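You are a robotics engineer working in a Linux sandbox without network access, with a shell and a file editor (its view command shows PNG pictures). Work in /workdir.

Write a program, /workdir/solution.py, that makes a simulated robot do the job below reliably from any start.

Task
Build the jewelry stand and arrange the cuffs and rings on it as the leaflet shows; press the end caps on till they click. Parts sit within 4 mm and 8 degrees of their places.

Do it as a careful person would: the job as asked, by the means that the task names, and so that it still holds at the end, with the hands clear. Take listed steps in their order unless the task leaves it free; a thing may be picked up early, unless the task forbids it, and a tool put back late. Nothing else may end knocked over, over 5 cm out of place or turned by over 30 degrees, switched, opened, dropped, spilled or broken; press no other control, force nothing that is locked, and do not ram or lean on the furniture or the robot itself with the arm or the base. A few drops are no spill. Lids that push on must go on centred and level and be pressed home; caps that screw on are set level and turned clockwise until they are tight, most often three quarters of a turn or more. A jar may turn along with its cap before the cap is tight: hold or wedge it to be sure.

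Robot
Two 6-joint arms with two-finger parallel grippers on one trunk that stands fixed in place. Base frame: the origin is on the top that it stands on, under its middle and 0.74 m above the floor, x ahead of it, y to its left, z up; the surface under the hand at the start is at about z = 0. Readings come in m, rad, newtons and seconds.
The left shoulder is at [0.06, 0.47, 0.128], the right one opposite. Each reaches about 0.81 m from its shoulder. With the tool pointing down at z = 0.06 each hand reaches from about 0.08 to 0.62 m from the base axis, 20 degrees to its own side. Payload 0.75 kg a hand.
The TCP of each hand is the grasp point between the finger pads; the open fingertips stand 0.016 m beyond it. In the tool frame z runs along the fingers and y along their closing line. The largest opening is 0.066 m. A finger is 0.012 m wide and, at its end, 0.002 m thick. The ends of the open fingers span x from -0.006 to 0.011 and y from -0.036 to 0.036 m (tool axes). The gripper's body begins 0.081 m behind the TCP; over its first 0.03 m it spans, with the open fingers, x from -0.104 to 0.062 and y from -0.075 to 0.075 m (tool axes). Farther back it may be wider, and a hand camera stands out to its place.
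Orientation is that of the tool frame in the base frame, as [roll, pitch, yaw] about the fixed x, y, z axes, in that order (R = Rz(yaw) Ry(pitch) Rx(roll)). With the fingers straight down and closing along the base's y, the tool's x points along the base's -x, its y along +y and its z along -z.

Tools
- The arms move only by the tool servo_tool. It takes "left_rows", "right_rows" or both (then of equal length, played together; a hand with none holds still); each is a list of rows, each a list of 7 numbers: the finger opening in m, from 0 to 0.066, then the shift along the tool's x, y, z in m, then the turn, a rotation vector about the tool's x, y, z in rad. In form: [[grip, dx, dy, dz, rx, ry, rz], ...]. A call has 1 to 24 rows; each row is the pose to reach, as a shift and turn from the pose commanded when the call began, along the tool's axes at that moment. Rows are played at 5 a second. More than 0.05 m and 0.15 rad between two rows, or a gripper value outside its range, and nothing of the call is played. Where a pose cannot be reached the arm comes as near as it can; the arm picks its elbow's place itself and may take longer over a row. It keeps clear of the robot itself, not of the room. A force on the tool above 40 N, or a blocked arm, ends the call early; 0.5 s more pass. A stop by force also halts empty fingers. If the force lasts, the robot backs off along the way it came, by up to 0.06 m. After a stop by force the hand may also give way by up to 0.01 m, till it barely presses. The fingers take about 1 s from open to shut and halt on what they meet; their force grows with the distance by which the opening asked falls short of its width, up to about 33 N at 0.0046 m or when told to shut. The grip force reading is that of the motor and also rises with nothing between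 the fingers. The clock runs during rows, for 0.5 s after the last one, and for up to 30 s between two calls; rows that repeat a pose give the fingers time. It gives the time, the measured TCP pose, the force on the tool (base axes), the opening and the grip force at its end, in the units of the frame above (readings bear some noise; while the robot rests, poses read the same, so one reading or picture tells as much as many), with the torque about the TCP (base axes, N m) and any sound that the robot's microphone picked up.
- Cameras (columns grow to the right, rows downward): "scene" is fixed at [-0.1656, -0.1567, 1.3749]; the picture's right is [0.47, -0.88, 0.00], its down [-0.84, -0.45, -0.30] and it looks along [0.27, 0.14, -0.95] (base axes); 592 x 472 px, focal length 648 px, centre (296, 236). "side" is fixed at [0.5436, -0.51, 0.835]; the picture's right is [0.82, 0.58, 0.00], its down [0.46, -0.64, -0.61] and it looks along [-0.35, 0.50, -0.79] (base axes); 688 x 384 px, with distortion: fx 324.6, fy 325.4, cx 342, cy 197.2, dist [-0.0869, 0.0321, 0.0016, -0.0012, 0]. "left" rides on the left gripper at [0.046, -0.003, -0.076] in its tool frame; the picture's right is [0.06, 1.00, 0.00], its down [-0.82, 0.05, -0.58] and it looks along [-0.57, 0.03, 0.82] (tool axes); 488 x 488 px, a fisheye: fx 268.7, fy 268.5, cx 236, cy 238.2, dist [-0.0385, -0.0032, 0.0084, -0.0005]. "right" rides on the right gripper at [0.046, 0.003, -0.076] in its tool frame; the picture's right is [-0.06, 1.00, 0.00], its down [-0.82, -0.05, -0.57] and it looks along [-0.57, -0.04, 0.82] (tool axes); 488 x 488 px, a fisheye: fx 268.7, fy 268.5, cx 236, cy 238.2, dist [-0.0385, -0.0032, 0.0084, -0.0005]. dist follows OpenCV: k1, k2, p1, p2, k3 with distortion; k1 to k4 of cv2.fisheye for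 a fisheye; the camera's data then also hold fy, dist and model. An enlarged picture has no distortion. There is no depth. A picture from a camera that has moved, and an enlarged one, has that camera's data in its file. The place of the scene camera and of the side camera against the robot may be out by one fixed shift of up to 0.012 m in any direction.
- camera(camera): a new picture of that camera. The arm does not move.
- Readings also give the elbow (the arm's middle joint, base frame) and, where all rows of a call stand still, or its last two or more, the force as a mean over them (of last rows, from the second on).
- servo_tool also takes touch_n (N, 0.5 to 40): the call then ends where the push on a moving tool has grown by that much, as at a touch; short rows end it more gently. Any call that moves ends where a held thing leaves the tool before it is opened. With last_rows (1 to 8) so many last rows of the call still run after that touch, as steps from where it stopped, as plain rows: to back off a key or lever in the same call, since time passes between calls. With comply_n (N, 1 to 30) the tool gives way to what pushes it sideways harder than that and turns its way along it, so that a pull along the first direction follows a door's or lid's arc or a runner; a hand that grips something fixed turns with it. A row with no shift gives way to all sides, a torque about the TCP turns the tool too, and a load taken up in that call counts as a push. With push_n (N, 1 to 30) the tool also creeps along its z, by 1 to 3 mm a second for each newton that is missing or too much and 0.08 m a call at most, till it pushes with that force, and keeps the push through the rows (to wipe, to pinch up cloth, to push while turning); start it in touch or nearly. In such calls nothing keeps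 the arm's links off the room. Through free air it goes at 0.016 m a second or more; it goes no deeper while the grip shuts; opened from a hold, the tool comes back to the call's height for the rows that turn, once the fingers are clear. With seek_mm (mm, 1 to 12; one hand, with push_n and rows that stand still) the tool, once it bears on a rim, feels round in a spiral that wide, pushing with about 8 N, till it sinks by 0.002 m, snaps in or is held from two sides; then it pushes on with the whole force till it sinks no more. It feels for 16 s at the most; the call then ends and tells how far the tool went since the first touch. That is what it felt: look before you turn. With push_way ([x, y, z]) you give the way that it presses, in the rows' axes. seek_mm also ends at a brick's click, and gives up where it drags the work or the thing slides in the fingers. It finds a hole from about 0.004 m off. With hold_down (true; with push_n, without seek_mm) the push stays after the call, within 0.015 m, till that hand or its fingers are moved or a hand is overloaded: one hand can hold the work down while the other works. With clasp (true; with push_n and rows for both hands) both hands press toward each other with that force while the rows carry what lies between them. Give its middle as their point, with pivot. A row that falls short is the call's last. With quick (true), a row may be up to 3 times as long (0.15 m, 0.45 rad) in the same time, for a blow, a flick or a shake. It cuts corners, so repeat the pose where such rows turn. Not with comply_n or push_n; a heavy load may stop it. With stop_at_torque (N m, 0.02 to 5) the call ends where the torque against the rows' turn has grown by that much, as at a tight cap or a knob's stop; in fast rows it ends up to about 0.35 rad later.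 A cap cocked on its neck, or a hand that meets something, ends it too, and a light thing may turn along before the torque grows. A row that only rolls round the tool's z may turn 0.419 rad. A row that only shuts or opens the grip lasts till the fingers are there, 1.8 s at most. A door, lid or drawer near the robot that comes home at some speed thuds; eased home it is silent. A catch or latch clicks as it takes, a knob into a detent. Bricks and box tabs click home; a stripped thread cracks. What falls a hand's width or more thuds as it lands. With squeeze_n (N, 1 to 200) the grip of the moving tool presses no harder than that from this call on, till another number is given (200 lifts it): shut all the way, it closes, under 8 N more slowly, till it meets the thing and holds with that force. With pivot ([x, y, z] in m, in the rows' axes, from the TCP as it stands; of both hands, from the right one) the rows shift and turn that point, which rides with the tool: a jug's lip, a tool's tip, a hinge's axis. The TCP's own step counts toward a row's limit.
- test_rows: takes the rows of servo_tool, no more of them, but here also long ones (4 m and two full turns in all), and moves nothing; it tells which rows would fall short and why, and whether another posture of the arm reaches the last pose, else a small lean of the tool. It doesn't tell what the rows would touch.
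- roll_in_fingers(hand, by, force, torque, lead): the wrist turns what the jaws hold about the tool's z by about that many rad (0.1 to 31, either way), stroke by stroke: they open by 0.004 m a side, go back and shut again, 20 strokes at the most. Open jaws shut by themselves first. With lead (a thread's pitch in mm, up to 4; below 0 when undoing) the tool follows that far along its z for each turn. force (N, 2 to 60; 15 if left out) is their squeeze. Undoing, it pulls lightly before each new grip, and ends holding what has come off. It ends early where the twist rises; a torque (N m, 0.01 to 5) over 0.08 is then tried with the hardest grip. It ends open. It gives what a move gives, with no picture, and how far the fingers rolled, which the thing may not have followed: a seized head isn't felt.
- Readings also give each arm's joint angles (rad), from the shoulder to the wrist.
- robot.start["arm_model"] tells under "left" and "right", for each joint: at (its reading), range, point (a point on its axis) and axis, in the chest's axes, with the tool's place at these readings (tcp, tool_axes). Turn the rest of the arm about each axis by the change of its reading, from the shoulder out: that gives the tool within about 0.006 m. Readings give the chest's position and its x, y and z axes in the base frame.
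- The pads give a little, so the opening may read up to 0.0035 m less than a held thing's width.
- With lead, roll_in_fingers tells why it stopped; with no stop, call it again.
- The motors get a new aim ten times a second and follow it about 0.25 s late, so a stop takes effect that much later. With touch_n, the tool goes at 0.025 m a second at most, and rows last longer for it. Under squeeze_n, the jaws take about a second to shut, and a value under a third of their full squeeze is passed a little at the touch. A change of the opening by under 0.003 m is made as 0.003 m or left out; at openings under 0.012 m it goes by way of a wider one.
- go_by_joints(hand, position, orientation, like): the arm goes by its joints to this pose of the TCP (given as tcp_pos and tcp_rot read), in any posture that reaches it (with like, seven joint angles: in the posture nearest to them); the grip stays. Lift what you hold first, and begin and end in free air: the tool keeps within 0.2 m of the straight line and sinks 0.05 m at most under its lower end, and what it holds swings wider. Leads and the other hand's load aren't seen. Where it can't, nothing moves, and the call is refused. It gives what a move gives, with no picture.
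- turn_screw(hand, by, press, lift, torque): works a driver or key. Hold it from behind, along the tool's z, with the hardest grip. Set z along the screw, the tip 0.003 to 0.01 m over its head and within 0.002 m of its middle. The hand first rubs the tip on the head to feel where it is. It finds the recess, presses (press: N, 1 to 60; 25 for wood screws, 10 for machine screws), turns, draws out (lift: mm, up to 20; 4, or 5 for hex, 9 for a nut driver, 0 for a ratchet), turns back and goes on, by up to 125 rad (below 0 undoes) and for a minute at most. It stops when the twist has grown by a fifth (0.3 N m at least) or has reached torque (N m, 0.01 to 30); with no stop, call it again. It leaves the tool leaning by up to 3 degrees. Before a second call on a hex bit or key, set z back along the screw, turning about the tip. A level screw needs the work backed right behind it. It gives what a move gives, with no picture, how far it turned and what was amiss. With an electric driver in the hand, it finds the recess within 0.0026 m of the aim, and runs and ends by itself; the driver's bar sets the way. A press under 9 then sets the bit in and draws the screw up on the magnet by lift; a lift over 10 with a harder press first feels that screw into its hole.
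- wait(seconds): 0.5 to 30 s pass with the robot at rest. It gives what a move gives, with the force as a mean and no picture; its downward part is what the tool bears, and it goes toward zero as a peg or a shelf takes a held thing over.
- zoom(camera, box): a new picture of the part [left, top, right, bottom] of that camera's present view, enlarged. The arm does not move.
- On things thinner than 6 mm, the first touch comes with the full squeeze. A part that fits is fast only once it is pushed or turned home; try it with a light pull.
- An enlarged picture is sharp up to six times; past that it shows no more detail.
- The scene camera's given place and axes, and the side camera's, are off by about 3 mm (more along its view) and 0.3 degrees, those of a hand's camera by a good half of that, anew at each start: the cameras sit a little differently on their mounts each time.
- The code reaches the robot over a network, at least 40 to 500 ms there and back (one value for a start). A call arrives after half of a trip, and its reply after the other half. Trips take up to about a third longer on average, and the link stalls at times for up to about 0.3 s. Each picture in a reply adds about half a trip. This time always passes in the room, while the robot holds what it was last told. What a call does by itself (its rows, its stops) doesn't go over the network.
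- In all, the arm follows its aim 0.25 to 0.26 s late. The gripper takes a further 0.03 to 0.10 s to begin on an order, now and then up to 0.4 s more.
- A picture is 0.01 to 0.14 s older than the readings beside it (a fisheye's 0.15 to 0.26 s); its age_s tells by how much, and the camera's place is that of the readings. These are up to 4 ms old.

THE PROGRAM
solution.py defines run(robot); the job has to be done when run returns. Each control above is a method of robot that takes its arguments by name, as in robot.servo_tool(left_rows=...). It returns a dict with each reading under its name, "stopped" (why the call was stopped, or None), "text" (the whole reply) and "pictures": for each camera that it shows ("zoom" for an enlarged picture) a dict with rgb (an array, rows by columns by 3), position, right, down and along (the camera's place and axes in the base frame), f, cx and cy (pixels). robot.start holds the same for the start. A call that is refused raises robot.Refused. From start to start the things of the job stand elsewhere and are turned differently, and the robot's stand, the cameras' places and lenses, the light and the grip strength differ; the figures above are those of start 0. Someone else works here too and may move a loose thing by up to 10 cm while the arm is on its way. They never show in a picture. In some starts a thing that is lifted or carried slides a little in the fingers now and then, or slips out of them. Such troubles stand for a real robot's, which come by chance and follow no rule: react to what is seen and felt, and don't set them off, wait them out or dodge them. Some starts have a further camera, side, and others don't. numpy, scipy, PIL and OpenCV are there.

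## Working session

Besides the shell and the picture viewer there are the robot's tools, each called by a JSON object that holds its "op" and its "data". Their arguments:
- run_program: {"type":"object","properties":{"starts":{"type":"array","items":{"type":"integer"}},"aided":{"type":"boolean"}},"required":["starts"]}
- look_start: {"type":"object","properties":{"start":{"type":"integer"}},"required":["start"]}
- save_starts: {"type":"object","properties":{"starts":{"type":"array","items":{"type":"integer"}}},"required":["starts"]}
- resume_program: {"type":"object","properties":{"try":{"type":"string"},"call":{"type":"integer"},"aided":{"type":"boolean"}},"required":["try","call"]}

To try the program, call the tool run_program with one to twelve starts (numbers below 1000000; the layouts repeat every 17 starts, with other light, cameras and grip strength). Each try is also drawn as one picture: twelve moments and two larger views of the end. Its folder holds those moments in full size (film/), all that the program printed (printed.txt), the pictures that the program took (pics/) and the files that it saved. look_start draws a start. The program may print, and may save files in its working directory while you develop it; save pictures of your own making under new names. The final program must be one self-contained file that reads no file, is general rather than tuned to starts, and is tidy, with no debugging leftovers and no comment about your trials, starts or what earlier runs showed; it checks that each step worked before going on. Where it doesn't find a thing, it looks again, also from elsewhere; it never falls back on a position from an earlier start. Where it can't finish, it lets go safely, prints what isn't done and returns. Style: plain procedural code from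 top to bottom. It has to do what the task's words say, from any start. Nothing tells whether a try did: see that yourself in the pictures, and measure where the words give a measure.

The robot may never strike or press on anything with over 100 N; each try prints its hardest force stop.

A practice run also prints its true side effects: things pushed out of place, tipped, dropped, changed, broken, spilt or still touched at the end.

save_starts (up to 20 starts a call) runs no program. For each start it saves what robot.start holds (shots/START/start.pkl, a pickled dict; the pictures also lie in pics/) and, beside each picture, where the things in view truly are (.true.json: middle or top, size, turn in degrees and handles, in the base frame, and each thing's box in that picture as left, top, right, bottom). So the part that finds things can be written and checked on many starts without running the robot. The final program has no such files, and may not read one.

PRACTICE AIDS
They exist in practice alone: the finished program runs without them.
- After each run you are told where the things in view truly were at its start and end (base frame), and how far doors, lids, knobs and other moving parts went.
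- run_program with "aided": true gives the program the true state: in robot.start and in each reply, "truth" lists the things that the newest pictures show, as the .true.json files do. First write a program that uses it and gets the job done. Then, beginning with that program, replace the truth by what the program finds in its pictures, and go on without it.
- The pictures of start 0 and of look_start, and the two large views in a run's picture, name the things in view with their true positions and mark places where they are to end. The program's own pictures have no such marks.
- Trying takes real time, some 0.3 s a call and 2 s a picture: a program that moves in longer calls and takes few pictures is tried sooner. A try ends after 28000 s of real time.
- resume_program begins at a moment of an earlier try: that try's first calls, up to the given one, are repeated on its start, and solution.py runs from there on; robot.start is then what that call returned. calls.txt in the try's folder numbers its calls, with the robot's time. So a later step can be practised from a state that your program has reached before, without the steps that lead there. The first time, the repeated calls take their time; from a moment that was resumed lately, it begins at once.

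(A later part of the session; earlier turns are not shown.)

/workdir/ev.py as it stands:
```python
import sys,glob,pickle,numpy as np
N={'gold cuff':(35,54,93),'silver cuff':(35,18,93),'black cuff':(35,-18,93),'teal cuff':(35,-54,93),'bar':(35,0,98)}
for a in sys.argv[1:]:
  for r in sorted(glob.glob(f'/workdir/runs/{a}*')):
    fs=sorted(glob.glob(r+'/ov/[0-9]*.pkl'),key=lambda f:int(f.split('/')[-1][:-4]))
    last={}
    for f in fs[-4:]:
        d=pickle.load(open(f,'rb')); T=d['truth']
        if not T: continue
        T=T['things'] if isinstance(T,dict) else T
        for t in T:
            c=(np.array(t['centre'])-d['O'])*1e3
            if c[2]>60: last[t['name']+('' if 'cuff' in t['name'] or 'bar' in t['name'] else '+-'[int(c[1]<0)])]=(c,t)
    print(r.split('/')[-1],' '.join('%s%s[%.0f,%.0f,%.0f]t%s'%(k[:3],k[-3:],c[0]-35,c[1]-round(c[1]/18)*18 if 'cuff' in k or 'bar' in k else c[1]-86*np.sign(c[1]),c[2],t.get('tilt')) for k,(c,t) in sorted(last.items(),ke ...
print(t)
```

```bash
cd /workdir && python3 st.py 031 | cut -c1-900; python3 ev.py 031
```

```text
031_start1054 uprL@69:12,-1 uprL@124:-1 barL@160: 
   REPLY 173 stopped in row 10 (left hand): the held thing left the tool; the commanded pose is now the measured one ['stopped in row 10 (left hand): the
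   
   SETBACK 173 the left arm was stopped: stopped in row 10 (left hand): the held thing left the tool; the commanded pose is now the m
   s195 barL@195:0 capL@235:8,8,-1 press@278:1,PT17 capL@312:9,9,9,10,10,1 press@389:1,PT16 cufR*@421:1 cufL@457:5 cufL@498:4 cufR@541:2 cufR@590:6 conR@629:-0 conR@662:11,-1 rinR@706:-0 rinR@745:-0 rinR@784:0 rinR@835:-0 disL@874:12,11,-0 1794 END calls 953 cpu 81 real 1783
031_start1060 uprR@65:12,12,1 uprL@123:-0 barL@162:0 capR@200:1 press@235:2,PT12 capL@266:0 press@311:1,PT16 cufR@339:6 cufR@386:4 cufR@433:4 cufR@481:4 conR@524:12,12,-0 conR@573:-1 rinR@610:-1 rinR@652:0 rinR@694:-1 rinR@737:-1 disL@771:8,8,8,11,12,0 
   inspect teal cuff False 0.76/0.68/7 0.72/0.69/6 0.68/0.63/6 0.70/0.66/6 0.65/0.52/6 0.76/0.73/5 0.80/0.70/3 0.71/0.60/5 [-1. -3.3 0.3] err[ 0.1 -1.4 -0.2] tilt 2/3
   STR-@899: 1505 END calls 958 cpu 99 real 1614
031_start1062 uprR@65:-0 uprL@103:0 barL@143:-1 capR@184:0 press@225:0,PT13 capL@247:1 press@279:2,PT23 cufR@310: 
   REPLY 327 stopped in row 13 (right hand): the held thing left the tool; the commanded pose is now the measured one ['stopped in row 13 (right hand): t
   
   SETBACK 327 the right arm was stopped: stopped in row 13 (right hand): the held thing left the tool; the commanded pose is now the
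   s344 cufR*@344:1 cufR*@372:0 LOST@393 cufL@405:3 LOST@411 LOST@414 cufR@451:7 cufR@501:5 cufR@543:4 conR@583:12,0 conR@622:12,12,-0 rinR@669: 
   SETBACK 677 what was taken for the gold ring is the silver ring
   s694 rinR@694:-0 rinR@743:1 rinR@787:0 rinR@826:0 LOST@832 disL@863:-0 1460 END calls 941 cpu 114 real 1549
031_start1066 none:greenring uprL@82:-0 uprL@123:-1 barL@155:-0 capR@196:1 press@233:1,PT16 capL@266:1 LOST@272 LOST@277 press@303:0,PT14 cufR*@335:4,4 cufL@369:4 cufR@414:4 cufR@462:5 cufR@505:6 conR@547:11,-1 conR@591:-1 rinR@621:-0 LOST@627 rinR@666:0 LOST@670 LOST@674 rinR@712:-1 rinR@757:1 disL@795:-0 
   inspect silver cuff False 0.65/0.58/8 0.66/0.62/7 0.70/0.57/5 0.71/0.67/6 0.61/0.53/8 0.65/0.61/6 0.65/0.58/6 0.66/0.56/6 [1.7 0.4 0.2] err[-0.2 -0.6 -0.4] tilt 12/4
   STR-@874: 1671 END calls 947 cpu 102 real 1642
031_start1067 uprL@64:-1 uprL@102:-2 barL@141:0 capL@177:-1 press@213:1,PT12 capL@245:1 press@282:1,PT17 cufL@309:4 STR-@350: cufL@383:2 cufR@426:6 cufR@475:6 conR@531:12,0 conR@575:-1 rinR@605:0 LOST@608 LOST@611 rinR@655:-1 rinR@696:-0 rinR@734:-0 disL@776: 
   REPLY 791 stopped in row 6 (left hand): the held thing left the tool; the commanded pose is now the measured one ['stopped in row 6 (left hand): the h
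   
   SETBACK 791 the left arm was stopped: stopped in row 6 (left hand): the held thing left the tool; the commanded pose is now the me
   s809 disL@809:-0 1434 END calls 879 cpu 91 real 1531
031_start1068 uprR@65:1 uprL@96:-1 barL@128:0 capL@179:0 press@217:1,PT20 capL@252:0 press@287:1,PT20 cufR@320:2 cufR@372:4 cufR@420:3 cufR@466:4 conR@514:13,0 conR@564:-1 rinL@600:-0 rinR@652:-0 rinR@698:-1 rinR@734:-0 LOST@742 disL@776:0 
   inspect silver cuff False 0.60/0.49/8 0.56/0.50/7 0.64/0.50/6 0.69/0.59/6 0.47/0.42/8 0.58/0.51/6 0.62/0.58/6 0.63/0.53/6 [ 1.4 -0.3 0.4] err[-0.3 -0.3 -0.2] tilt 10/4
   STR-@851: 1424 END calls 914 cpu 106 real 1518
031_start1069 
   REPLY 1 None ['head pan, tilt: [0.002, 1.072]']
   
   REPLY 2 None ['head pan, tilt: [0.002, 1.072]']
   
   REPLY 13 None ['head pan, tilt: [0.002, 1.072]']
   
   REPLY 14 None ['head pan, tilt: [0.002, 1.072]']
   
   REPLY 16 None ['head pan, tilt: [0.002, 1.072]']
   
   REPLY 17 None ['head pan, tilt: [0.002, 1.072]']
   
   REPLY 19 None ['head pan, tilt: [0.002, 1.072]']
   
   REPLY 20 None ['head pan, tilt: [0.002, 1.072]']
   
   REPLY 22 None ['head pan, tilt: [0.002, 1.072]']
   
   REPLY 23 None ['head pan, tilt: [0.002, 1.072]']
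   
   REPLY 25 None ['head pan, tilt: [0.002, 1.072]']
   
   REPLY 26 None ['head pan, tilt: [0.002, 1.072]']
   
   REPLY 27 None ['head pan, tilt: [0.002, 1.072]']
   
   REPLY 29 None ['head pan, tilt: [0.002, 1.072]']
   
   REPLY 30 None ['head pan, tilt: [0.002, 1.072]']
   
   REPLY 31 None ['head pan, tilt: [0.002, 1.072]']
   
   REPLY 33 None ['head pan, tilt: [0.002, 1.072]']
   
   REPLY 34 None ['head pan, tilt: [0.002, 1.072]']
   
   REPLY 36 None ['head pan, tilt: [0.002, 1.072]']
   
   REPLY 37 None ['head pan, tilt: [0.002, 1.072]']
   
   REPLY 38 None ['head pan, tilt: [0.002, 1.072]']
   
   REPLY 39 None ['head pan, tilt: [0.002, 1.072]']
   
   REPLY 41 None ['head pan, tilt: [0.002, 1.072]']
   
   REPLY 42 None ['head pan, tilt: [0.002, 1.072]']
   
   REPLY 44 None ['head pan, tilt: [0.002, 1.072]']
   
   REPLY 45 None ['head pan, tilt: [0.002, 1.072]']
   
   REPLY 47 None ['head pan, tilt: [0.002, 1.072]']
   
   REPLY 48 None ['head pan, tilt: [0.002, 1.072]']
   
   REPLY 49 None ['head pan, tilt: [0.002, 1.072]']
   
   REPLY 51 None ['head pan, tilt: [0.002, 1.072]']
   
   REPLY 52 None ['head pan, tilt: [0.002, 1.072]']
   
   REPLY 53 None ['head pan, tilt: [0.002, 1.072]']
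   
   REPLY 55 None ['head pan, tilt: [0.002, 1.072]']
   
   REPLY 56 None ['head pan, tilt: [0.002, 1.072]']
   
   REPLY 57 None ['head pan, tilt: [0.002, 1.072]']
   
   REPLY 59 None ['head pan, tilt: [0.002, 1.072]']
   
   REPLY 60 None ['head pan, tilt: [0.002, 1.072]']
   
   REPLY 61 None ['head pan, tilt: [0.002, 1.072]']
   
   REPLY 63 None ['head pan, tilt: [0.002, 1.072]']
   uprL@63:0 
   REPLY 64 None ['head pan, tilt: [0.002, 1.072]']
   
   REPLY 65 None ['head pan, tilt: [0.002, 1.072]']
   
   REPLY 67 None ['head pan, tilt: [0.002, 1.072]']
   
   REPLY 68 None ['head pan, tilt: [0.002, 1.072]']
   
   REPLY 70 None ['head pan, tilt: [0.002, 1.072]']
   
   REPLY 71 None ['head pan, tilt: [0.002, 1.072]']
   
   REPLY 72 None ['head pan, tilt: [0.002, 1.072]']
   
   REPLY 73 None ['head pan, tilt: [0.002, 1.072]']
   
   REPLY 74 None ['head pan, tilt: [0.002, 1.072]']
   
   REPLY 75 None ['head pan, tilt: [0.002, 1.072]']
   
   REPLY 76 None ['head pan, tilt: [0.002, 1.072]']
   
   REPLY 77 None ['head pan, tilt: [0.002, 1.072]']
   
   REPLY 78 None ['head pan, tilt: [0.002, 1.072]']
   
   REPLY 79 None ['head pan, tilt: [0.002, 1.072]']
   
   REPLY 80 None ['head pan, tilt: [0.002, 1.072]']
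   
   REPLY 81 None ['head pan, tilt: [0.002, 1.072]']
   
   REPLY 82 None ['head pan, tilt: [0.002, 1.072]']
   
   REPLY 84 None ['head pan, tilt: [0.002, 1.072]']
   
   REPLY 85 None ['head pan, tilt: [0.002, 1.072]']
   
   REPLY 86 None ['head pan, tilt: [0.002, 1.072]']
   
   REPLY 87 None ['head pan, tilt: [0.002, 1.072]']
   
   REPLY 89 None ['head pan, tilt: [0.002, 1.072]']
   
   REPLY 90 None ['head pan, tilt: [0.002, 1.072]']
   
   REPLY 91 None ['head pan, tilt: [0.002, 1.072]']
   
   REPLY 92 None ['head pan, tilt: [0.002, 1.072]']
   
   REPLY 93 None ['head pan, tilt: [0.002, 1.072]']
   
   REPLY 94 None ['head pan, tilt: [0.002, 1.072]']
   
   REPLY 95 None ['head pan, tilt: [0.002, 1.072]']
   
   REPLY 96 None ['head pan, tilt: [0.002, 1.072]']
   
   REPLY 97 None ['head pan, tilt: [0.002, 1.072]']
   
   REPLY 98 None ['head pan, tilt: [0.002, 1.072]']
   
   REPLY 99 None ['head pan, tilt: [0.002, 1.072]']
   
   REPLY 100 None ['head pan, tilt: [0.002, 1.072]']
   
   REPLY 101 None ['head pan, tilt: [0.002, 1.072]']
   
   REPLY 102 None ['head pan, tilt: [0.002, 1.072]']
   uprL@103:-1 
   REPLY 104 None ['head pan, tilt: [0.002, 1.072]']
   
   REPLY 105 None ['head pan, tilt: [0.002, 1.072]']
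   
   REPLY 107 None ['head pan, tilt: [0.002, 1.072]']
   
   REPLY 108 None ['head pan, tilt: [0.002, 1.072]']
   
   REPLY 109 None ['head pan, tilt: [0.002, 1.072]']
   
   REPLY 111 None ['head pan, tilt: [0.002, 1.072]']
   
   REPLY 112 None ['head pan, tilt: [0.002, 1.072]']
   
   REPLY 113 None ['head pan, tilt: [0.002, 1.072]']
   
   REPLY 114 None ['head pan, tilt: [0.002, 1.072]']
   
   REPLY 115 None ['head pan, tilt: [0.002, 1.072]']
   
   REPLY 116 None ['head pan, tilt: [0.002, 1.072]']
   
   REPLY 118 None ['head pan, tilt: [0.002, 1.072]']
   
   REPLY 119 None ['head pan, tilt: [0.002, 1.072]']
   
   REPLY 121 None ['head pan, tilt: [0.002, 1.072]']
   
   REPLY 122 None ['head pan, tilt: [0.002, 1.072]']
   
   REPLY 123 None ['head pan, tilt: [0.002, 1.072]']
   
   REPLY 124 None ['head pan, tilt: [0.002, 1.072]']
   
   REPLY 125 None ['head pan, tilt: [0.002, 1.072]']
   
   REPLY 126 None ['head pan, tilt: [0.002, 1.072]']
   
   REPLY 127 None ['head pan, tilt: [0.002, 1.072]']
   
   REPLY 128 None ['head pan, tilt: [0.002, 1.072]']
   
   REPLY 129 None ['head pan, tilt: [0.002, 1.072]']
   
   REPLY 130 None ['head pan, tilt: [0.002, 1.072]']
   barL@131:-0 
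   REPLY 132 None ['head pan, tilt: [0.002, 1.072]']
   
   REPLY 133 None ['head pan, tilt: [0.002, 1.072]']
   LOST@134 
   REPLY 135 None ['head pan, tilt: [0.002, 1.072]']
   
   REPLY 136 None ['head pan, tilt: [0.002, 1.072]']
   LOST@137 
   REPLY 138 None ['head pan, tilt: [0.002, 1.072]']
   
   REPLY 139 None ['head pan, tilt: [0.002, 1.072]']
   
   REPLY 140 None ['head pan, tilt: [0.002, 1.072]']
   
   REPLY 141 None ['head pan, tilt: [0.002, 1.072]']
   
   REPLY 142 None ['head pan, tilt: [0.002, 1.072]']
   
   REPLY 143 None ['head pan, tilt: [0.002, 1.072]']
   
   REPLY 144 None ['head pan, tilt: [0.002, 1.072]']
   
   REPLY 145 None ['head pan, tilt: [0.002, 1.072]']
   
   REPLY 146 None ['head pan, tilt: [0.002, 1.072]']
   
   REPLY 147 None ['head pan, tilt: [0.002, 1.072]']
   
   REPLY 148 None ['head pan, tilt: [0.002, 1.072]']
   
   REPLY 150 None ['head pan, tilt: [0.002, 1.072]']
   
   REPLY 151 None ['head pan, tilt: [0.002, 1.072]']
   
   REPLY 153 None ['head pan, tilt: [0.002, 1.072]']
   
   REPLY 154 None ['head pan, tilt: [0.002, 1.072]']
   
   REPLY 155 None ['head pan, tilt: [0.002, 1.072]']
   
   REPLY 156 None ['head pan, tilt: [0.002, 1.072]']
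   
   REPLY 157 None ['head pan, tilt: [0.002, 1.072]']
   
   REPLY 158 None ['head pan, tilt: [0.002, 1.072]']
   
   REPLY 159 None ['head pan, tilt: [0.002, 1.072]']
   
   REPLY 160 None ['head pan, tilt: [0.002, 1.072]']
   
   REPLY 161 None ['head pan, tilt: [0.002, 1.072]']
   
   REPLY 162 None ['head pan, tilt: [0.002, 1.072]']
   
   REPLY 163 None ['head pan, tilt: [0.002, 1.072]']
   
   REPLY 164 None ['head pan, tilt: [0.002, 1.072]']
   
   REPLY 165 None ['head pan, tilt: [0.002, 1.072]']
   
   REPLY 166 None ['head pan, tilt: [0.002, 1.072]']
   
   REPLY 168 None ['head pan, tilt: [0.002, 1.072]']
   
   REPLY 169 None ['head pan, tilt: [0.002, 1.072]']
   
   REPLY 170 None ['head pan, tilt: [0.002, 1.072]']
   
   REPLY 171 None ['head pan, tilt: [0.002, 1.072]']
   
   REPLY 172 None ['head pan, tilt: [0.002, 1.072]']
   capR@173:0 
   REPLY 174 None ['head pan, tilt: [0.002, 1.072]']
   
   REPLY 175 None ['head pan, tilt: [0.002, 1.072]']
   
   REPLY 176 None ['head pan, tilt: [0.002, 1.072]']
   
   REPLY 177 None ['head pan, tilt: [0.002, 1.072]']
   
   REPLY 178 None ['head pan, tilt: [0.002, 1.072]']
   
   REPLY 180 None ['head pan, tilt: [0.002, 1.072]']
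   
   REPLY 181 None ['head pan, tilt: [0.002, 1.072]']
   
   REPLY 183 None ['head pan, tilt: [0.002, 1.072]']
   
   REPLY 184 None ['head pan, tilt: [0.002, 1.072]']
   
   REPLY 185 None ['head pan, tilt: [0.002, 1.072]']
   
   REPLY 186 None ['head pan, tilt: [0.002, 1.072]']
   
   REPLY 187 None ['head pan, tilt: [0.002, 1.072]']
   
   REPLY 188 None ['head pan, tilt: [0.002, 1.072]']
   
   REPLY 189 None ['head pan, tilt: [0.002, 1.072]']
   
   REPLY 190 None ['head pan, tilt: [0.002, 1.072]']
   
   REPLY 191 None ['head pan, tilt: [0.002, 1.072]']
   
   REPLY 192 None ['head pan, tilt: [0.002, 1.072]']
   
   REPLY 193 None ['head pan, tilt: [0.002, 1.072]']
   
   REPLY 194 None ['head pan, tilt: [0.002, 1.072]']
   
   REPLY 195 None ['head pan, tilt: [0.002, 1.072]']
   
   REPLY 197 None ['head pan, tilt: [0.002, 1.072]']
   
   REPLY 198 None ['head pan, tilt: [0.002, 1.072]']
   
   REPLY 199 None ['head pan, tilt: [0.002, 1.072]']
   
   REPLY 200 None ['head pan, tilt: [0.002, 1.072]']
   
   REPLY 202 None ['head pan, tilt: [0.002, 1.072]']
   
   REPLY 203 None ['head pan, tilt: [0.002, 1.072]']
   
   REPLY 204 None ['head pan, tilt: [0.002, 1.072]']
   
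   REPLY 205 None ['head pan, tilt: [0.002, 1.072]']
   
   REPLY 206 None ['head pan, tilt: [0.002, 1.072]']
   
   REPLY 207 None ['head pan, tilt: [0.002, 1.072]']
   
   REPLY 208 None ['head pan, tilt: [0.002, 1.072]']
   
   REPLY 209 None ['head pan, tilt: [0.002, 1.072]']
   
   REPLY 210 None ['head pan, tilt: [0.002, 1.072]']
   
   REPLY 211 None ['head pan, tilt: [0.002, 1.072]']
   press@212:2,PT11 
   REPLY 213 None ['head pan, tilt: [0.002, 1.072]']
   
   REPLY 214 None ['head pan, tilt: [0.002, 1.072]']
   
   REPLY 215 None ['head pan, tilt: [0.002, 1.072]']
   
   REPLY 217 None ['head pan, tilt: [0.002, 1.072]']
   
   REPLY 218 None ['head pan, tilt: [0.002, 1.072]']
   
   REPLY 220 None ['head pan, tilt: [0.002, 1.072]']
   
   REPLY 221 None ['head pan, tilt: [0.002, 1.072]']
   
   REPLY 222 None ['head pan, tilt: [0.002, 1.072]']
   
   REPLY 223 None ['head pan, tilt: [0.002, 1.072]']
   
   REPLY 224 None ['head pan, tilt: [0.002, 1.072]']
   
   REPLY 225 None ['head pan, tilt: [0.002, 1.072]']
   
   REPLY 226 None ['head pan, tilt: [0.002, 1.072]']
   
   REPLY 227 None ['head pan, tilt: [0.002, 1.072]']
   
   REPLY 228 None ['head pan, tilt: [0.002, 1.072]', 'heard: snap']
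   
   REPLY 229 None ['head pan, tilt: [0.002, 1.072]']
   
   REPLY 230 None ['head pan, tilt: [0.002, 1.072]']
   
   REPLY 231 None ['head pan, tilt: [0.002, 1.072]']
   
   REPLY 232 None ['head pan, tilt: [0.002, 1.072]']
   
   REPLY 233 None ['head pan, tilt: [0.002, 1.072]']
   
   REPLY 234 None ['head pan, tilt: [0.002, 1.072]']
   
   REPLY 235 None ['head pan, tilt: [0.002, 1.072]']
   
   REPLY 236 None ['head pan, tilt: [0.002, 1.072]']
   
   REPLY 237 None ['head pan, tilt: [0.002, 1.072]']
   capL@238:0 
   REPLY 239 None ['head pan, tilt: [0.002, 1.072]']
   
   REPLY 240 None ['head pan, tilt: [0.002, 1.072]']
   
   REPLY 241 None ['head pan, tilt: [0.002, 1.072]']
   
   REPLY 242 None ['head pan, tilt: [0.002, 1.072]']
   
   REPLY 244 None ['head pan, tilt: [0.002, 1.072]']
   
   REPLY 245 None ['head pan, tilt: [0.002, 1.072]']
   
   REPLY 247 None ['head pan, tilt: [0.002, 1.072]']
   
   REPLY 248 None ['head pan, tilt: [0.002, 1.072]']
   
   REPLY 249 None ['head pan, tilt: [0.002, 1.072]']
   
   REPLY 250 None ['head pan, tilt: [0.002, 1.072]']
   
   REPLY 251 None ['head pan, tilt: [0.002, 1.072]']
   
   REPLY 252 None ['head pan, tilt: [0.002, 1.072]']
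< truncated lines 432-1264 >
... 
   REPLY 734 None ['head pan, tilt: [0.002, 1.072]']
   
   REPLY 736 None ['head pan, tilt: [0.002, 1.072]']
   
   REPLY 737 None ['head pan, tilt: [0.002, 1.072]']
   
   REPLY 738 None ['head pan, tilt: [0.002, 1.072]']
   
   REPLY 739 None ['head pan, tilt: [0.002, 1.072]']
   
   REPLY 740 None ['head pan, tilt: [0.002, 1.072]']
   
   REPLY 741 None ['head pan, tilt: [0.002, 1.072]']
   
   REPLY 742 None ['head pan, tilt: [0.002, 1.072]']
   
   REPLY 743 None ['head pan, tilt: [0.002, 1.072]']
   
   REPLY 744 None ['head pan, tilt: [0.002, 1.072]']
   
   REPLY 745 None ['head pan, tilt: [0.002, 1.072]']
   
   REPLY 746 None ['head pan, tilt: [0.002, 1.072]']
   
   REPLY 747 None ['head pan, tilt: [0.002, 1.072]']
   
   REPLY 748 None ['head pan, tilt: [0.002, 1.072]']
   
   REPLY 750 None ['head pan, tilt: [0.002, 1.072]']
   
   REPLY 751 None ['head pan, tilt: [0.002, 1.072]']
   
   REPLY 752 None ['head pan, tilt: [0.002, 1.072]']
   
   REPLY 753 None ['head pan, tilt: [0.002, 1.072]']
   
   REPLY 754 None ['head pan, tilt: [0.002, 1.072]']
   
   REPLY 755 None ['head pan, tilt: [0.002, 1.072]']
   
   REPLY 756 None ['head pan, tilt: [0.002, 1.072]']
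   
   REPLY 757 None ['head pan, tilt: [0.002, 1.072]']
   
   REPLY 758 None ['head pan, tilt: [0.002, 1.072]']
   
   REPLY 759 None ['head pan, tilt: [0.002, 1.072]']
   rinR@760:41,-1 
   REPLY 761 None ['head pan, tilt: [0.002, 1.072]']
   
   REPLY 762 None ['head pan, tilt: [0.002, 1.072]']
   
   REPLY 763 None ['head pan, tilt: [0.002, 1.072]']
   
   REPLY 765 None ['head pan, tilt: [0.002, 1.072]']
   
   REPLY 766 None ['head pan, tilt: [0.002, 1.072]']
   
   REPLY 768 None ['head pan, tilt: [0.002, 1.072]']
   
   REPLY 769 None ['head pan, tilt: [0.002, 1.072]']
   
   REPLY 770 None ['head pan, tilt: [0.002, 1.072]']
   
   REPLY 771 None ['head pan, tilt: [0.002, 1.072]']
   
   REPLY 772 None ['head pan, tilt: [0.002, 1.072]']
   
   REPLY 773 None ['head pan, tilt: [0.002, 1.072]']
   
   REPLY 774 None ['head pan, tilt: [0.002, 1.072]']
   
   REPLY 775 None ['head pan, tilt: [0.002, 1.072]']
   
   REPLY 777 None ['head pan, tilt: [0.002, 1.072]']
   
   REPLY 778 None ['head pan, tilt: [0.002, 1.072]']
   
   REPLY 779 None ['head pan, tilt: [0.002, 1.072]']
   
   REPLY 780 None ['head pan, tilt: [0.002, 1.072]']
   
   REPLY 781 None ['head pan, tilt: [0.002, 1.072]']
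   
   REPLY 783 None ['head pan, tilt: [0.002, 1.072]']
   
   REPLY 784 None ['head pan, tilt: [0.002, 1.072]']
   
   REPLY 785 None ['head pan, tilt: [0.002, 1.072]']
   
   REPLY 786 None ['head pan, tilt: [0.002, 1.072]']
   
   REPLY 787 None ['head pan, tilt: [0.002, 1.072]']
   
   REPLY 788 None ['head pan, tilt: [0.002, 1.072]']
   
   REPLY 789 None ['head pan, tilt: [0.002, 1.072]']
   
   REPLY 790 None ['head pan, tilt: [0.002, 1.072]']
   
   REPLY 791 None ['head pan, tilt: [0.002, 1.072]']
   
   REPLY 792 None ['head pan, tilt: [0.002, 1.072]']
   
   REPLY 793 None ['head pan, tilt: [0.002, 1.072]']
   
   REPLY 794 None ['head pan, tilt: [0.002, 1.072]']
   
   REPLY 795 None ['head pan, tilt: [0.002, 1.072]']
   
   REPLY 796 None ['head pan, tilt: [0.002, 1.072]']
   
   REPLY 797 None ['head pan, tilt: [0.002, 1.072]']
   
   REPLY 798 None ['head pan, tilt: [0.002, 1.072]']
   
   REPLY 799 None ['head pan, tilt: [0.002, 1.072]']
   
   REPLY 800 None ['head pan, tilt: [0.002, 1.072]']
   
   REPLY 801 None ['head pan, tilt: [0.002, 1.072]']
   
   REPLY 802 None ['head pan, tilt: [0.002, 1.072]']
   
   REPLY 803 None ['head pan, tilt: [0.002, 1.072]']
   
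   REPLY 804 None ['head pan, tilt: [0.002, 1.072]']
   
   REPLY 805 None ['head pan, tilt: [0.002, 1.072]']
   
   REPLY 806 None ['head pan, tilt: [0.002, 1.072]']
   
   REPLY 807 None ['head pan, tilt: [0.002, 1.072]']
   
   REPLY 809 None ['head pan, tilt: [0.002, 1.072]']
   
   REPLY 810 None ['head pan, tilt: [0.002, 1.072]']
   
   REPLY 811 None ['head pan, tilt: [0.002, 1.072]']
   
   REPLY 812 None ['head pan, tilt: [0.002, 1.072]']
   
   REPLY 813 None ['head pan, tilt: [0.002, 1.072]']
   disL@814:-1 
   REPLY 815 None ['head pan, tilt: [0.002, 1.072]']
   
   REPLY 816 None ['head pan, tilt: [0.002, 1.072]']
   
   REPLY 817 None ['head pan, tilt: [0.002, 1.072]']
   
   REPLY 818 None ['head pan, tilt: [0.002, 1.072]']
   
   REPLY 819 None ['head pan, tilt: [0.002, 1.072]']
   
   REPLY 821 None ['head pan, tilt: [0.002, 1.072]']
   
   REPLY 822 None ['head pan, tilt: [0.002, 1.072]']
   
   REPLY 823 None ['head pan, tilt: [0.002, 1.072]']
   
   REPLY 825 None ['head pan, tilt: [0.002, 1.072]']
   
   REPLY 826 None ['head pan, tilt: [0.002, 1.072]']
   
   REPLY 827 None ['head pan, tilt: [0.002, 1.072]']
   
   REPLY 828 None ['head pan, tilt: [0.002, 1.072]']
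   
   REPLY 829 None ['head pan, tilt: [0.002, 1.072]']
   
   REPLY 830 None ['head pan, tilt: [0.002, 1.072]']
   
   REPLY 831 None ['head pan, tilt: [0.002, 1.072]']
   
   REPLY 832 None ['head pan, tilt: [0.002, 1.072]']
   
   REPLY 833 None ['head pan, tilt: [0.002, 1.072]']
   
   REPLY 834 None ['head pan, tilt: [0.002, 1.072]']
   
   REPLY 835 None ['head pan, tilt: [0.002, 1.072]']
   
   REPLY 836 None ['head pan, tilt: [0.002, 1.072]']
   
   REPLY 838 None ['head pan, tilt: [0.002, 1.072]']
   
   REPLY 839 None ['head pan, tilt: [0.002, 1.072]']
   
   REPLY 841 None ['head pan, tilt: [0.002, 1.072]']
   
   REPLY 842 None ['head pan, tilt: [0.002, 1.072]']
   
   REPLY 843 None ['head pan, tilt: [0.002, 1.072]']
   
   REPLY 844 None ['head pan, tilt: [0.002, 1.072]']
   
   REPLY 845 None ['head pan, tilt: [0.002, 1.072]']
   
   REPLY 846 None ['head pan, tilt: [0.002, 1.072]']
   
   REPLY 847 None ['head pan, tilt: [0.002, 1.072]']
   
   REPLY 848 None ['head pan, tilt: [0.002, 1.072]']
   
   REPLY 849 None ['head pan, tilt: [0.002, 1.072]']
   
   REPLY 850 None ['head pan, tilt: [0.002, 1.072]']
   
   REPLY 851 None ['head pan, tilt: [0.002, 1.072]']
   
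   REPLY 852 None ['head pan, tilt: [0.002, 1.072]']
   
   REPLY 853 None ['head pan, tilt: [0.002, 1.072]']
   
   REPLY 855 None ['head pan, tilt: [0.002, 1.072]']
   
   REPLY 856 None ['head pan, tilt: [0.002, 1.072]']
   
   REPLY 859 None ['head pan, tilt: [0.002, 1.072]']
   
   REPLY 860 None ['head pan, tilt: [0.002, 1.072]']
   
   REPLY 863 None ['head pan, tilt: [0.002, 1.072]']
   
   REPLY 864 None ['head pan, tilt: [0.002, 1.072]']
   
   REPLY 867 None ['head pan, tilt: [0.002, 1.072]']
   
   REPLY 868 None ['head pan, tilt: [0.002, 1.072]']
   
   REPLY 870 None ['head pan, tilt: [0.002, 1.072]']
   
   REPLY 871 None ['head pan, tilt: [0.002, 1.072]']
   
   REPLY 872 None ['head pan, tilt: [0.002, 1.072]']
   
   REPLY 873 None ['head pan, tilt: [0.002, 1.072]']
   
   REPLY 876 None ['head pan, tilt: [0.002, 1.072]']
   
   REPLY 877 None ['head pan, tilt: [0.002, 1.072]']
   
   REPLY 880 None ['head pan, tilt: [0.002, 1.072]']
   
   REPLY 881 None ['head pan, tilt: [0.002, 1.072]']
   
   REPLY 884 None ['head pan, tilt: [0.002, 1.072]']
   
   REPLY 885 None ['head pan, tilt: [0.002, 1.072]']
   
   REPLY 887 None ['head pan, tilt: [0.002, 1.072]']
   
   REPLY 888 None ['head pan, tilt: [0.002, 1.072]']
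   1395 END calls 888 cpu 99 real 1508
031_start1070 uprL@65: 
   REPLY 76 stopped in row 9 (left hand): the held thing left the tool; the commanded pose is now the measured one ['stopped in row 9 (left hand): the he
   
   SETBACK 76 the left arm was stopped: stopped in row 9 (left hand): the held thing left the tool; the commanded pose is now the mea
   s93 uprL@93:-0 uprL*@127:0 uprL@159:0 barL@188:1 capR@234:-0 press@269:1,PT10 capL@291:0 press@325:0,PT18 cufR@355:6 cufR@402:6 cufR@443:2 cufR@492:4 conR@529: 
   REPLY 543 stopped in row 5 (right hand): the held thing left the tool; the commanded pose is now the measured one ['stopped in row 5 (right hand): the
   
   SETBACK 543 the right arm was stopped: stopped in row 5 (right hand): the held thing left the tool; the commanded pose is now the 
   s560 conR@560:11,11,11,12,-1 conR*@622:-1 LOST@642 conR@649:11,-2 LOST@654 LOST@658 rinR@694:-0 rinR@735:45,44,3 rinR@790:-1 rinR@828:-1 LOST@838 disR@868:0 1470 END calls 945 cpu 120 real 1584
031_start1071 uprL@64:0 uprL@103:-0 barL@132:-1 capL@176:-0 press@212:1,PT17 capL@247:0 press@289:1,PT18 cufR*@318:1 cufL@346:3 cufL@390:5 cufR@443:4 cufR@491:5 conR@529:12,12,13,13,0 conR@598:-1 rinR@629:0 rinR@672:1 LOST@675 LOST@678 rinR@717:3 LOST@721 LOST@726 rinR@772:0 disL@817:-0 1481 END calls 888 cpu 80 real 1498
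031_start1072 uprL@66:6 uprL@107:1 barL@143:-0 LOST@147 LOST@152 capL@186:-0 press@219:0,PT15 capL@252: 
   SETBACK 258 the gold cap isn't where it was
   s271 capL@271:1 press@308:1,PT16 cufR@333:3 cufR@382:4 cufR@433:6 cufR@468:5 conR@508:-0 conR@545:0 rinR@579:0 rinR@625:0 LOST@629 LOST@633 rinR@674:-0 rinR@718:1 disR@760:0 1352 END calls 828 cpu 82 real 1374
031_start1073 uprR@68:-0 uprL*@110:-1 LOST@115 LOST@118 uprL@142:-0 barL@170:-1 LOST@179 capL@215:0 press@248:1,PT16 capL@278:1 press@321:1,PT17 cufR@348: 
   REPLY 372 stopped in row 6 (right hand): the held thing left the tool; the commanded pose is now the measured one ['stopped in row 6 (right hand): the
   
   SETBACK 372 the right arm was stopped: stopped in row 6 (right hand): the held thing left the tool; the commanded pose is now the 
   s389 cufR@389:7 cufL@433: 
   REPLY 457 stopped in row 7 (left hand): the held thing left the tool; the commanded pose is now the measured one ['stopped in row 7 (left hand): the h
   
   SETBACK 457 the left arm was stopped: stopped in row 7 (left hand): the held thing left the tool; the commanded pose is now the me
   s475 cufL@475:5 cufR@522: 
   REPLY 542 stopped in row 5 (right hand): the held thing left the tool; the commanded pose is now the measured one ['stopped in row 5 (right hand): the
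   
   SETBACK 542 the right arm was stopped: stopped in row 5 (right hand): the held thing left the tool; the commanded pose is now the 
   s560 cufR@560: 
   SETBACK 564 the black cuff isn't where it was
   s581 cufR@581:4 cufR@633: 
   REPLY 644 stopped in row 7 (right hand): the held thing left the tool; the commanded pose is now the measured one ['stopped in row 7 (right hand): the
   
   SETBACK 644 the right arm was stopped: stopped in row 7 (right hand): the held thing left the tool; the commanded pose is now the 
   s661 cufR@661:3 conR@700:-0 conR@740:-1 rinR@775:1 LOST@779 LOST@782 rinR@819:0 rinR@859:-1 LOST@862 LOST@868 rinR@908:-1 disL@958:-1 
   inspect silver cuff False 0.61/0.49/8 0.59/0.56/7 0.66/0.58/5 0.73/0.66/6 0.49/0.45/8 0.61/0.53/6 0.66/0.61/6 0.61/0.54/6 [ 1.2 -1.5 0.3] err[-0.4 -0.5 -0.2] tilt 8/3
   STR-@1037: 1844 END calls 1109 cpu 121 real 1737
031_start1074 uprL@67:0 uprL@102: 
   REPLY 107 None ["left hand out of reach, approached as far as the arm can: row 1 (row 1: the arm would meet the robot's body; short by 0.004 m and 0.0
   
   REPLY 123 None ["left hand out of reach, approached as far as the arm can: row 3 (row 3: the arm would meet the robot's body; short by 0.008 m and 0.0
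   
   REPLY 124 None ["left hand out of reach, approached as far as the arm can: row 6 (row 6: the arm would meet the robot's body; short by 0.004 m and 0.0
   
   REPLY 126 None ["left hand out of reach, approached as far as the arm can: row 8 (row 8: the arm would meet the robot's body; short by 0.003 m and 0.0
   
   SETBACK 131 the fingers missed the walnut upright
   s152 uprL@152: 
   REPLY 157 None ["left hand out of reach, approached as far as the arm can: row 1 (row 1: the arm would meet the robot's body; short by 0.005 m and 0.0
   
   REPLY 173 None ["left hand out of reach, approached as far as the arm can: row 3 (row 3: the arm would meet the robot's body; short by 0.008 m and 0.0
   
   REPLY 174 None ["left hand out of reach, approached as far as the arm can: row 6 (row 6: the arm would meet the robot's body; short by 0.004 m and 0.0
   
   REPLY 176 None ["left hand out of reach, approached as far as the arm can: row 8 (row 8: the arm would meet the robot's body; short by 0.004 m and 0.0
   
   REPLY 180 None ["left hand out of reach, approached as far as the arm can: row 6 (row 6: the arm would meet the robot's body; short by 0.004 m and 0.0
   
   SETBACK 181 the fingers missed the walnut upright
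   s202 uprL*@202:-1 LOST@206 LOST@210 uprL@239:0 LOST@245 barL@270:4 capR@307:-1 press@345:2,PT13 capL@377:0 press@413:2,PT18 cufL@439:4 cufR*@484:0 cufL@522:5 LOST@531 cufR@567:5 cufR@619:5 conR@658:-0 conR@692:-1 rinR@735:0 LOST@738 LOST@741 rinR@774:-1 rinR@814:0 LOST@822 rinR@860:0 disL@905:-1 1476 END calls 975 cpu 85 real 1517
031_start1054 braap+[-0,0,123]t0 walht+[-0,0,71]t0 braap-[-0,0,123]t0 walht-[-0,0,71]t0 goluff[1,0,93]t3 blauff[1,-1,93]t3 teauff[2,-1,93]t3 siluff[2,0,93]t3 velbar[-0,-2,98]t15
031_start1060 braap+[-0,0,123]t0 walht+[-0,0,71]t0 braap-[1,0,123]t0 walht-[1,0,71]t0 goluff[-1,0,93]t3 blauff[-1,-0,93]t3 teauff[-0,0,93]t3 siluff[-1,-2,93]t2 velbar[1,1,98]t14
031_start1062 braap+[-0,0,123]t0 walht+[-0,0,71]t0 braap-[1,0,123]t0 walht-[1,0,71]t0 goluff[2,0,93]t2 blauff[2,-0,93]t3 teauff[1,-1,93]t3 siluff[2,1,93]t3 velbar[-0,-1,98]t14
031_start1066 braap+[-0,0,123]t0 walht+[-0,0,71]t0 braap-[-0,0,123]t0 walht-[-0,0,71]t0 goluff[3,0,93]t4 blauff[1,-0,93]t4 teauff[1,0,93]t4 siluff[-0,-1,93]t4 velbar[-0,1,98]t15
031_start1067 braap+[-0,0,123]t0 walht+[-0,0,71]t0 braap-[-0,0,123]t0 walht-[-0,0,71]t0 goluff[-2,1,93]t3 blauff[1,-1,93]t2 teauff[1,0,93]t3 siluff[-0,0,93]t3 velbar[-1,-1,98]t15
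031_start1068 braap+[1,0,123]t0 walht+[1,0,71]t0 braap-[1,0,123]t0 walht-[1,0,71]t0 goluff[2,1,93]t4 blauff[2,1,93]t4 teauff[1,-1,93]t4 siluff[1,-1,93]t4 velbar[1,0,98]t15
031_start1069 braap+[-0,0,123]t0 walht+[-0,0,71]t0 braap-[-0,0,123]t0 walht-[-0,0,71]t0 goluff[2,0,93]t3 blauff[1,1,93]t3 teauff[2,0,93]t2 siluff[1,-1,93]t3 velbar[-0,0,98]t76
031_start1070 braap+[-0,0,123]t0 walht+[-0,0,71]t0 braap-[-0,0,123]t0 walht-[-0,0,71]t0 goluff[-1,0,93]t3 blauff[-1,-0,93]t3 teauff[-1,0,93]t3 siluff[-1,1,93]t3 velbar[1,0,98]t15
031_start1071 braap+[1,0,123]t0 walht+[1,0,71]t0 braap-[-0,0,123]t0 walht-[-0,0,71]t0 goluff[2,0,93]t3 blauff[1,0,93]t3 teauff[2,0,93]t3 siluff[1,0,93]t3 velbar[-0,-1,98]t15
031_start1072 braap+[-0,0,123]t0 walht+[-0,0,71]t0 braap-[-0,1,123]t0 walht-[-0,1,71]t0 goluff[-2,0,93]t3 blauff[-0,-0,93]t3 teauff[-1,0,93]t3 siluff[-1,1,93]t3 velbar[-0,0,98]t15
031_start1073 braap+[-0,0,123]t0 walht+[-0,0,71]t0 braap-[-0,0,123]t0 walht-[-0,0,71]t0 goluff[2,1,93]t3 blauff[-0,-1,93]t3 teauff[1,-1,93]t3 siluff[-0,0,93]t3 velbar[-0,1,98]t15
031_start1074 braap+[-0,0,123]t0 walht+[-0,0,71]t0 braap-[-0,0,123]t0 walht-[-0,0,71]t0 goluff[-1,0,93]t3 blauff[-2,-2,93]t3 teauff[-1,-1,93]t3 siluff[-1,1,93]t3 velbar[-0,-1,98]t15
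{'name': 'brass end cap', 'centre': [0.41, 0.146, 0.123], 'size': [0.022, 0.042, 0.014], 'yaw': 90.0, 'tilt': 0, 'foot_top_z': [0.116, 0.13]}
```

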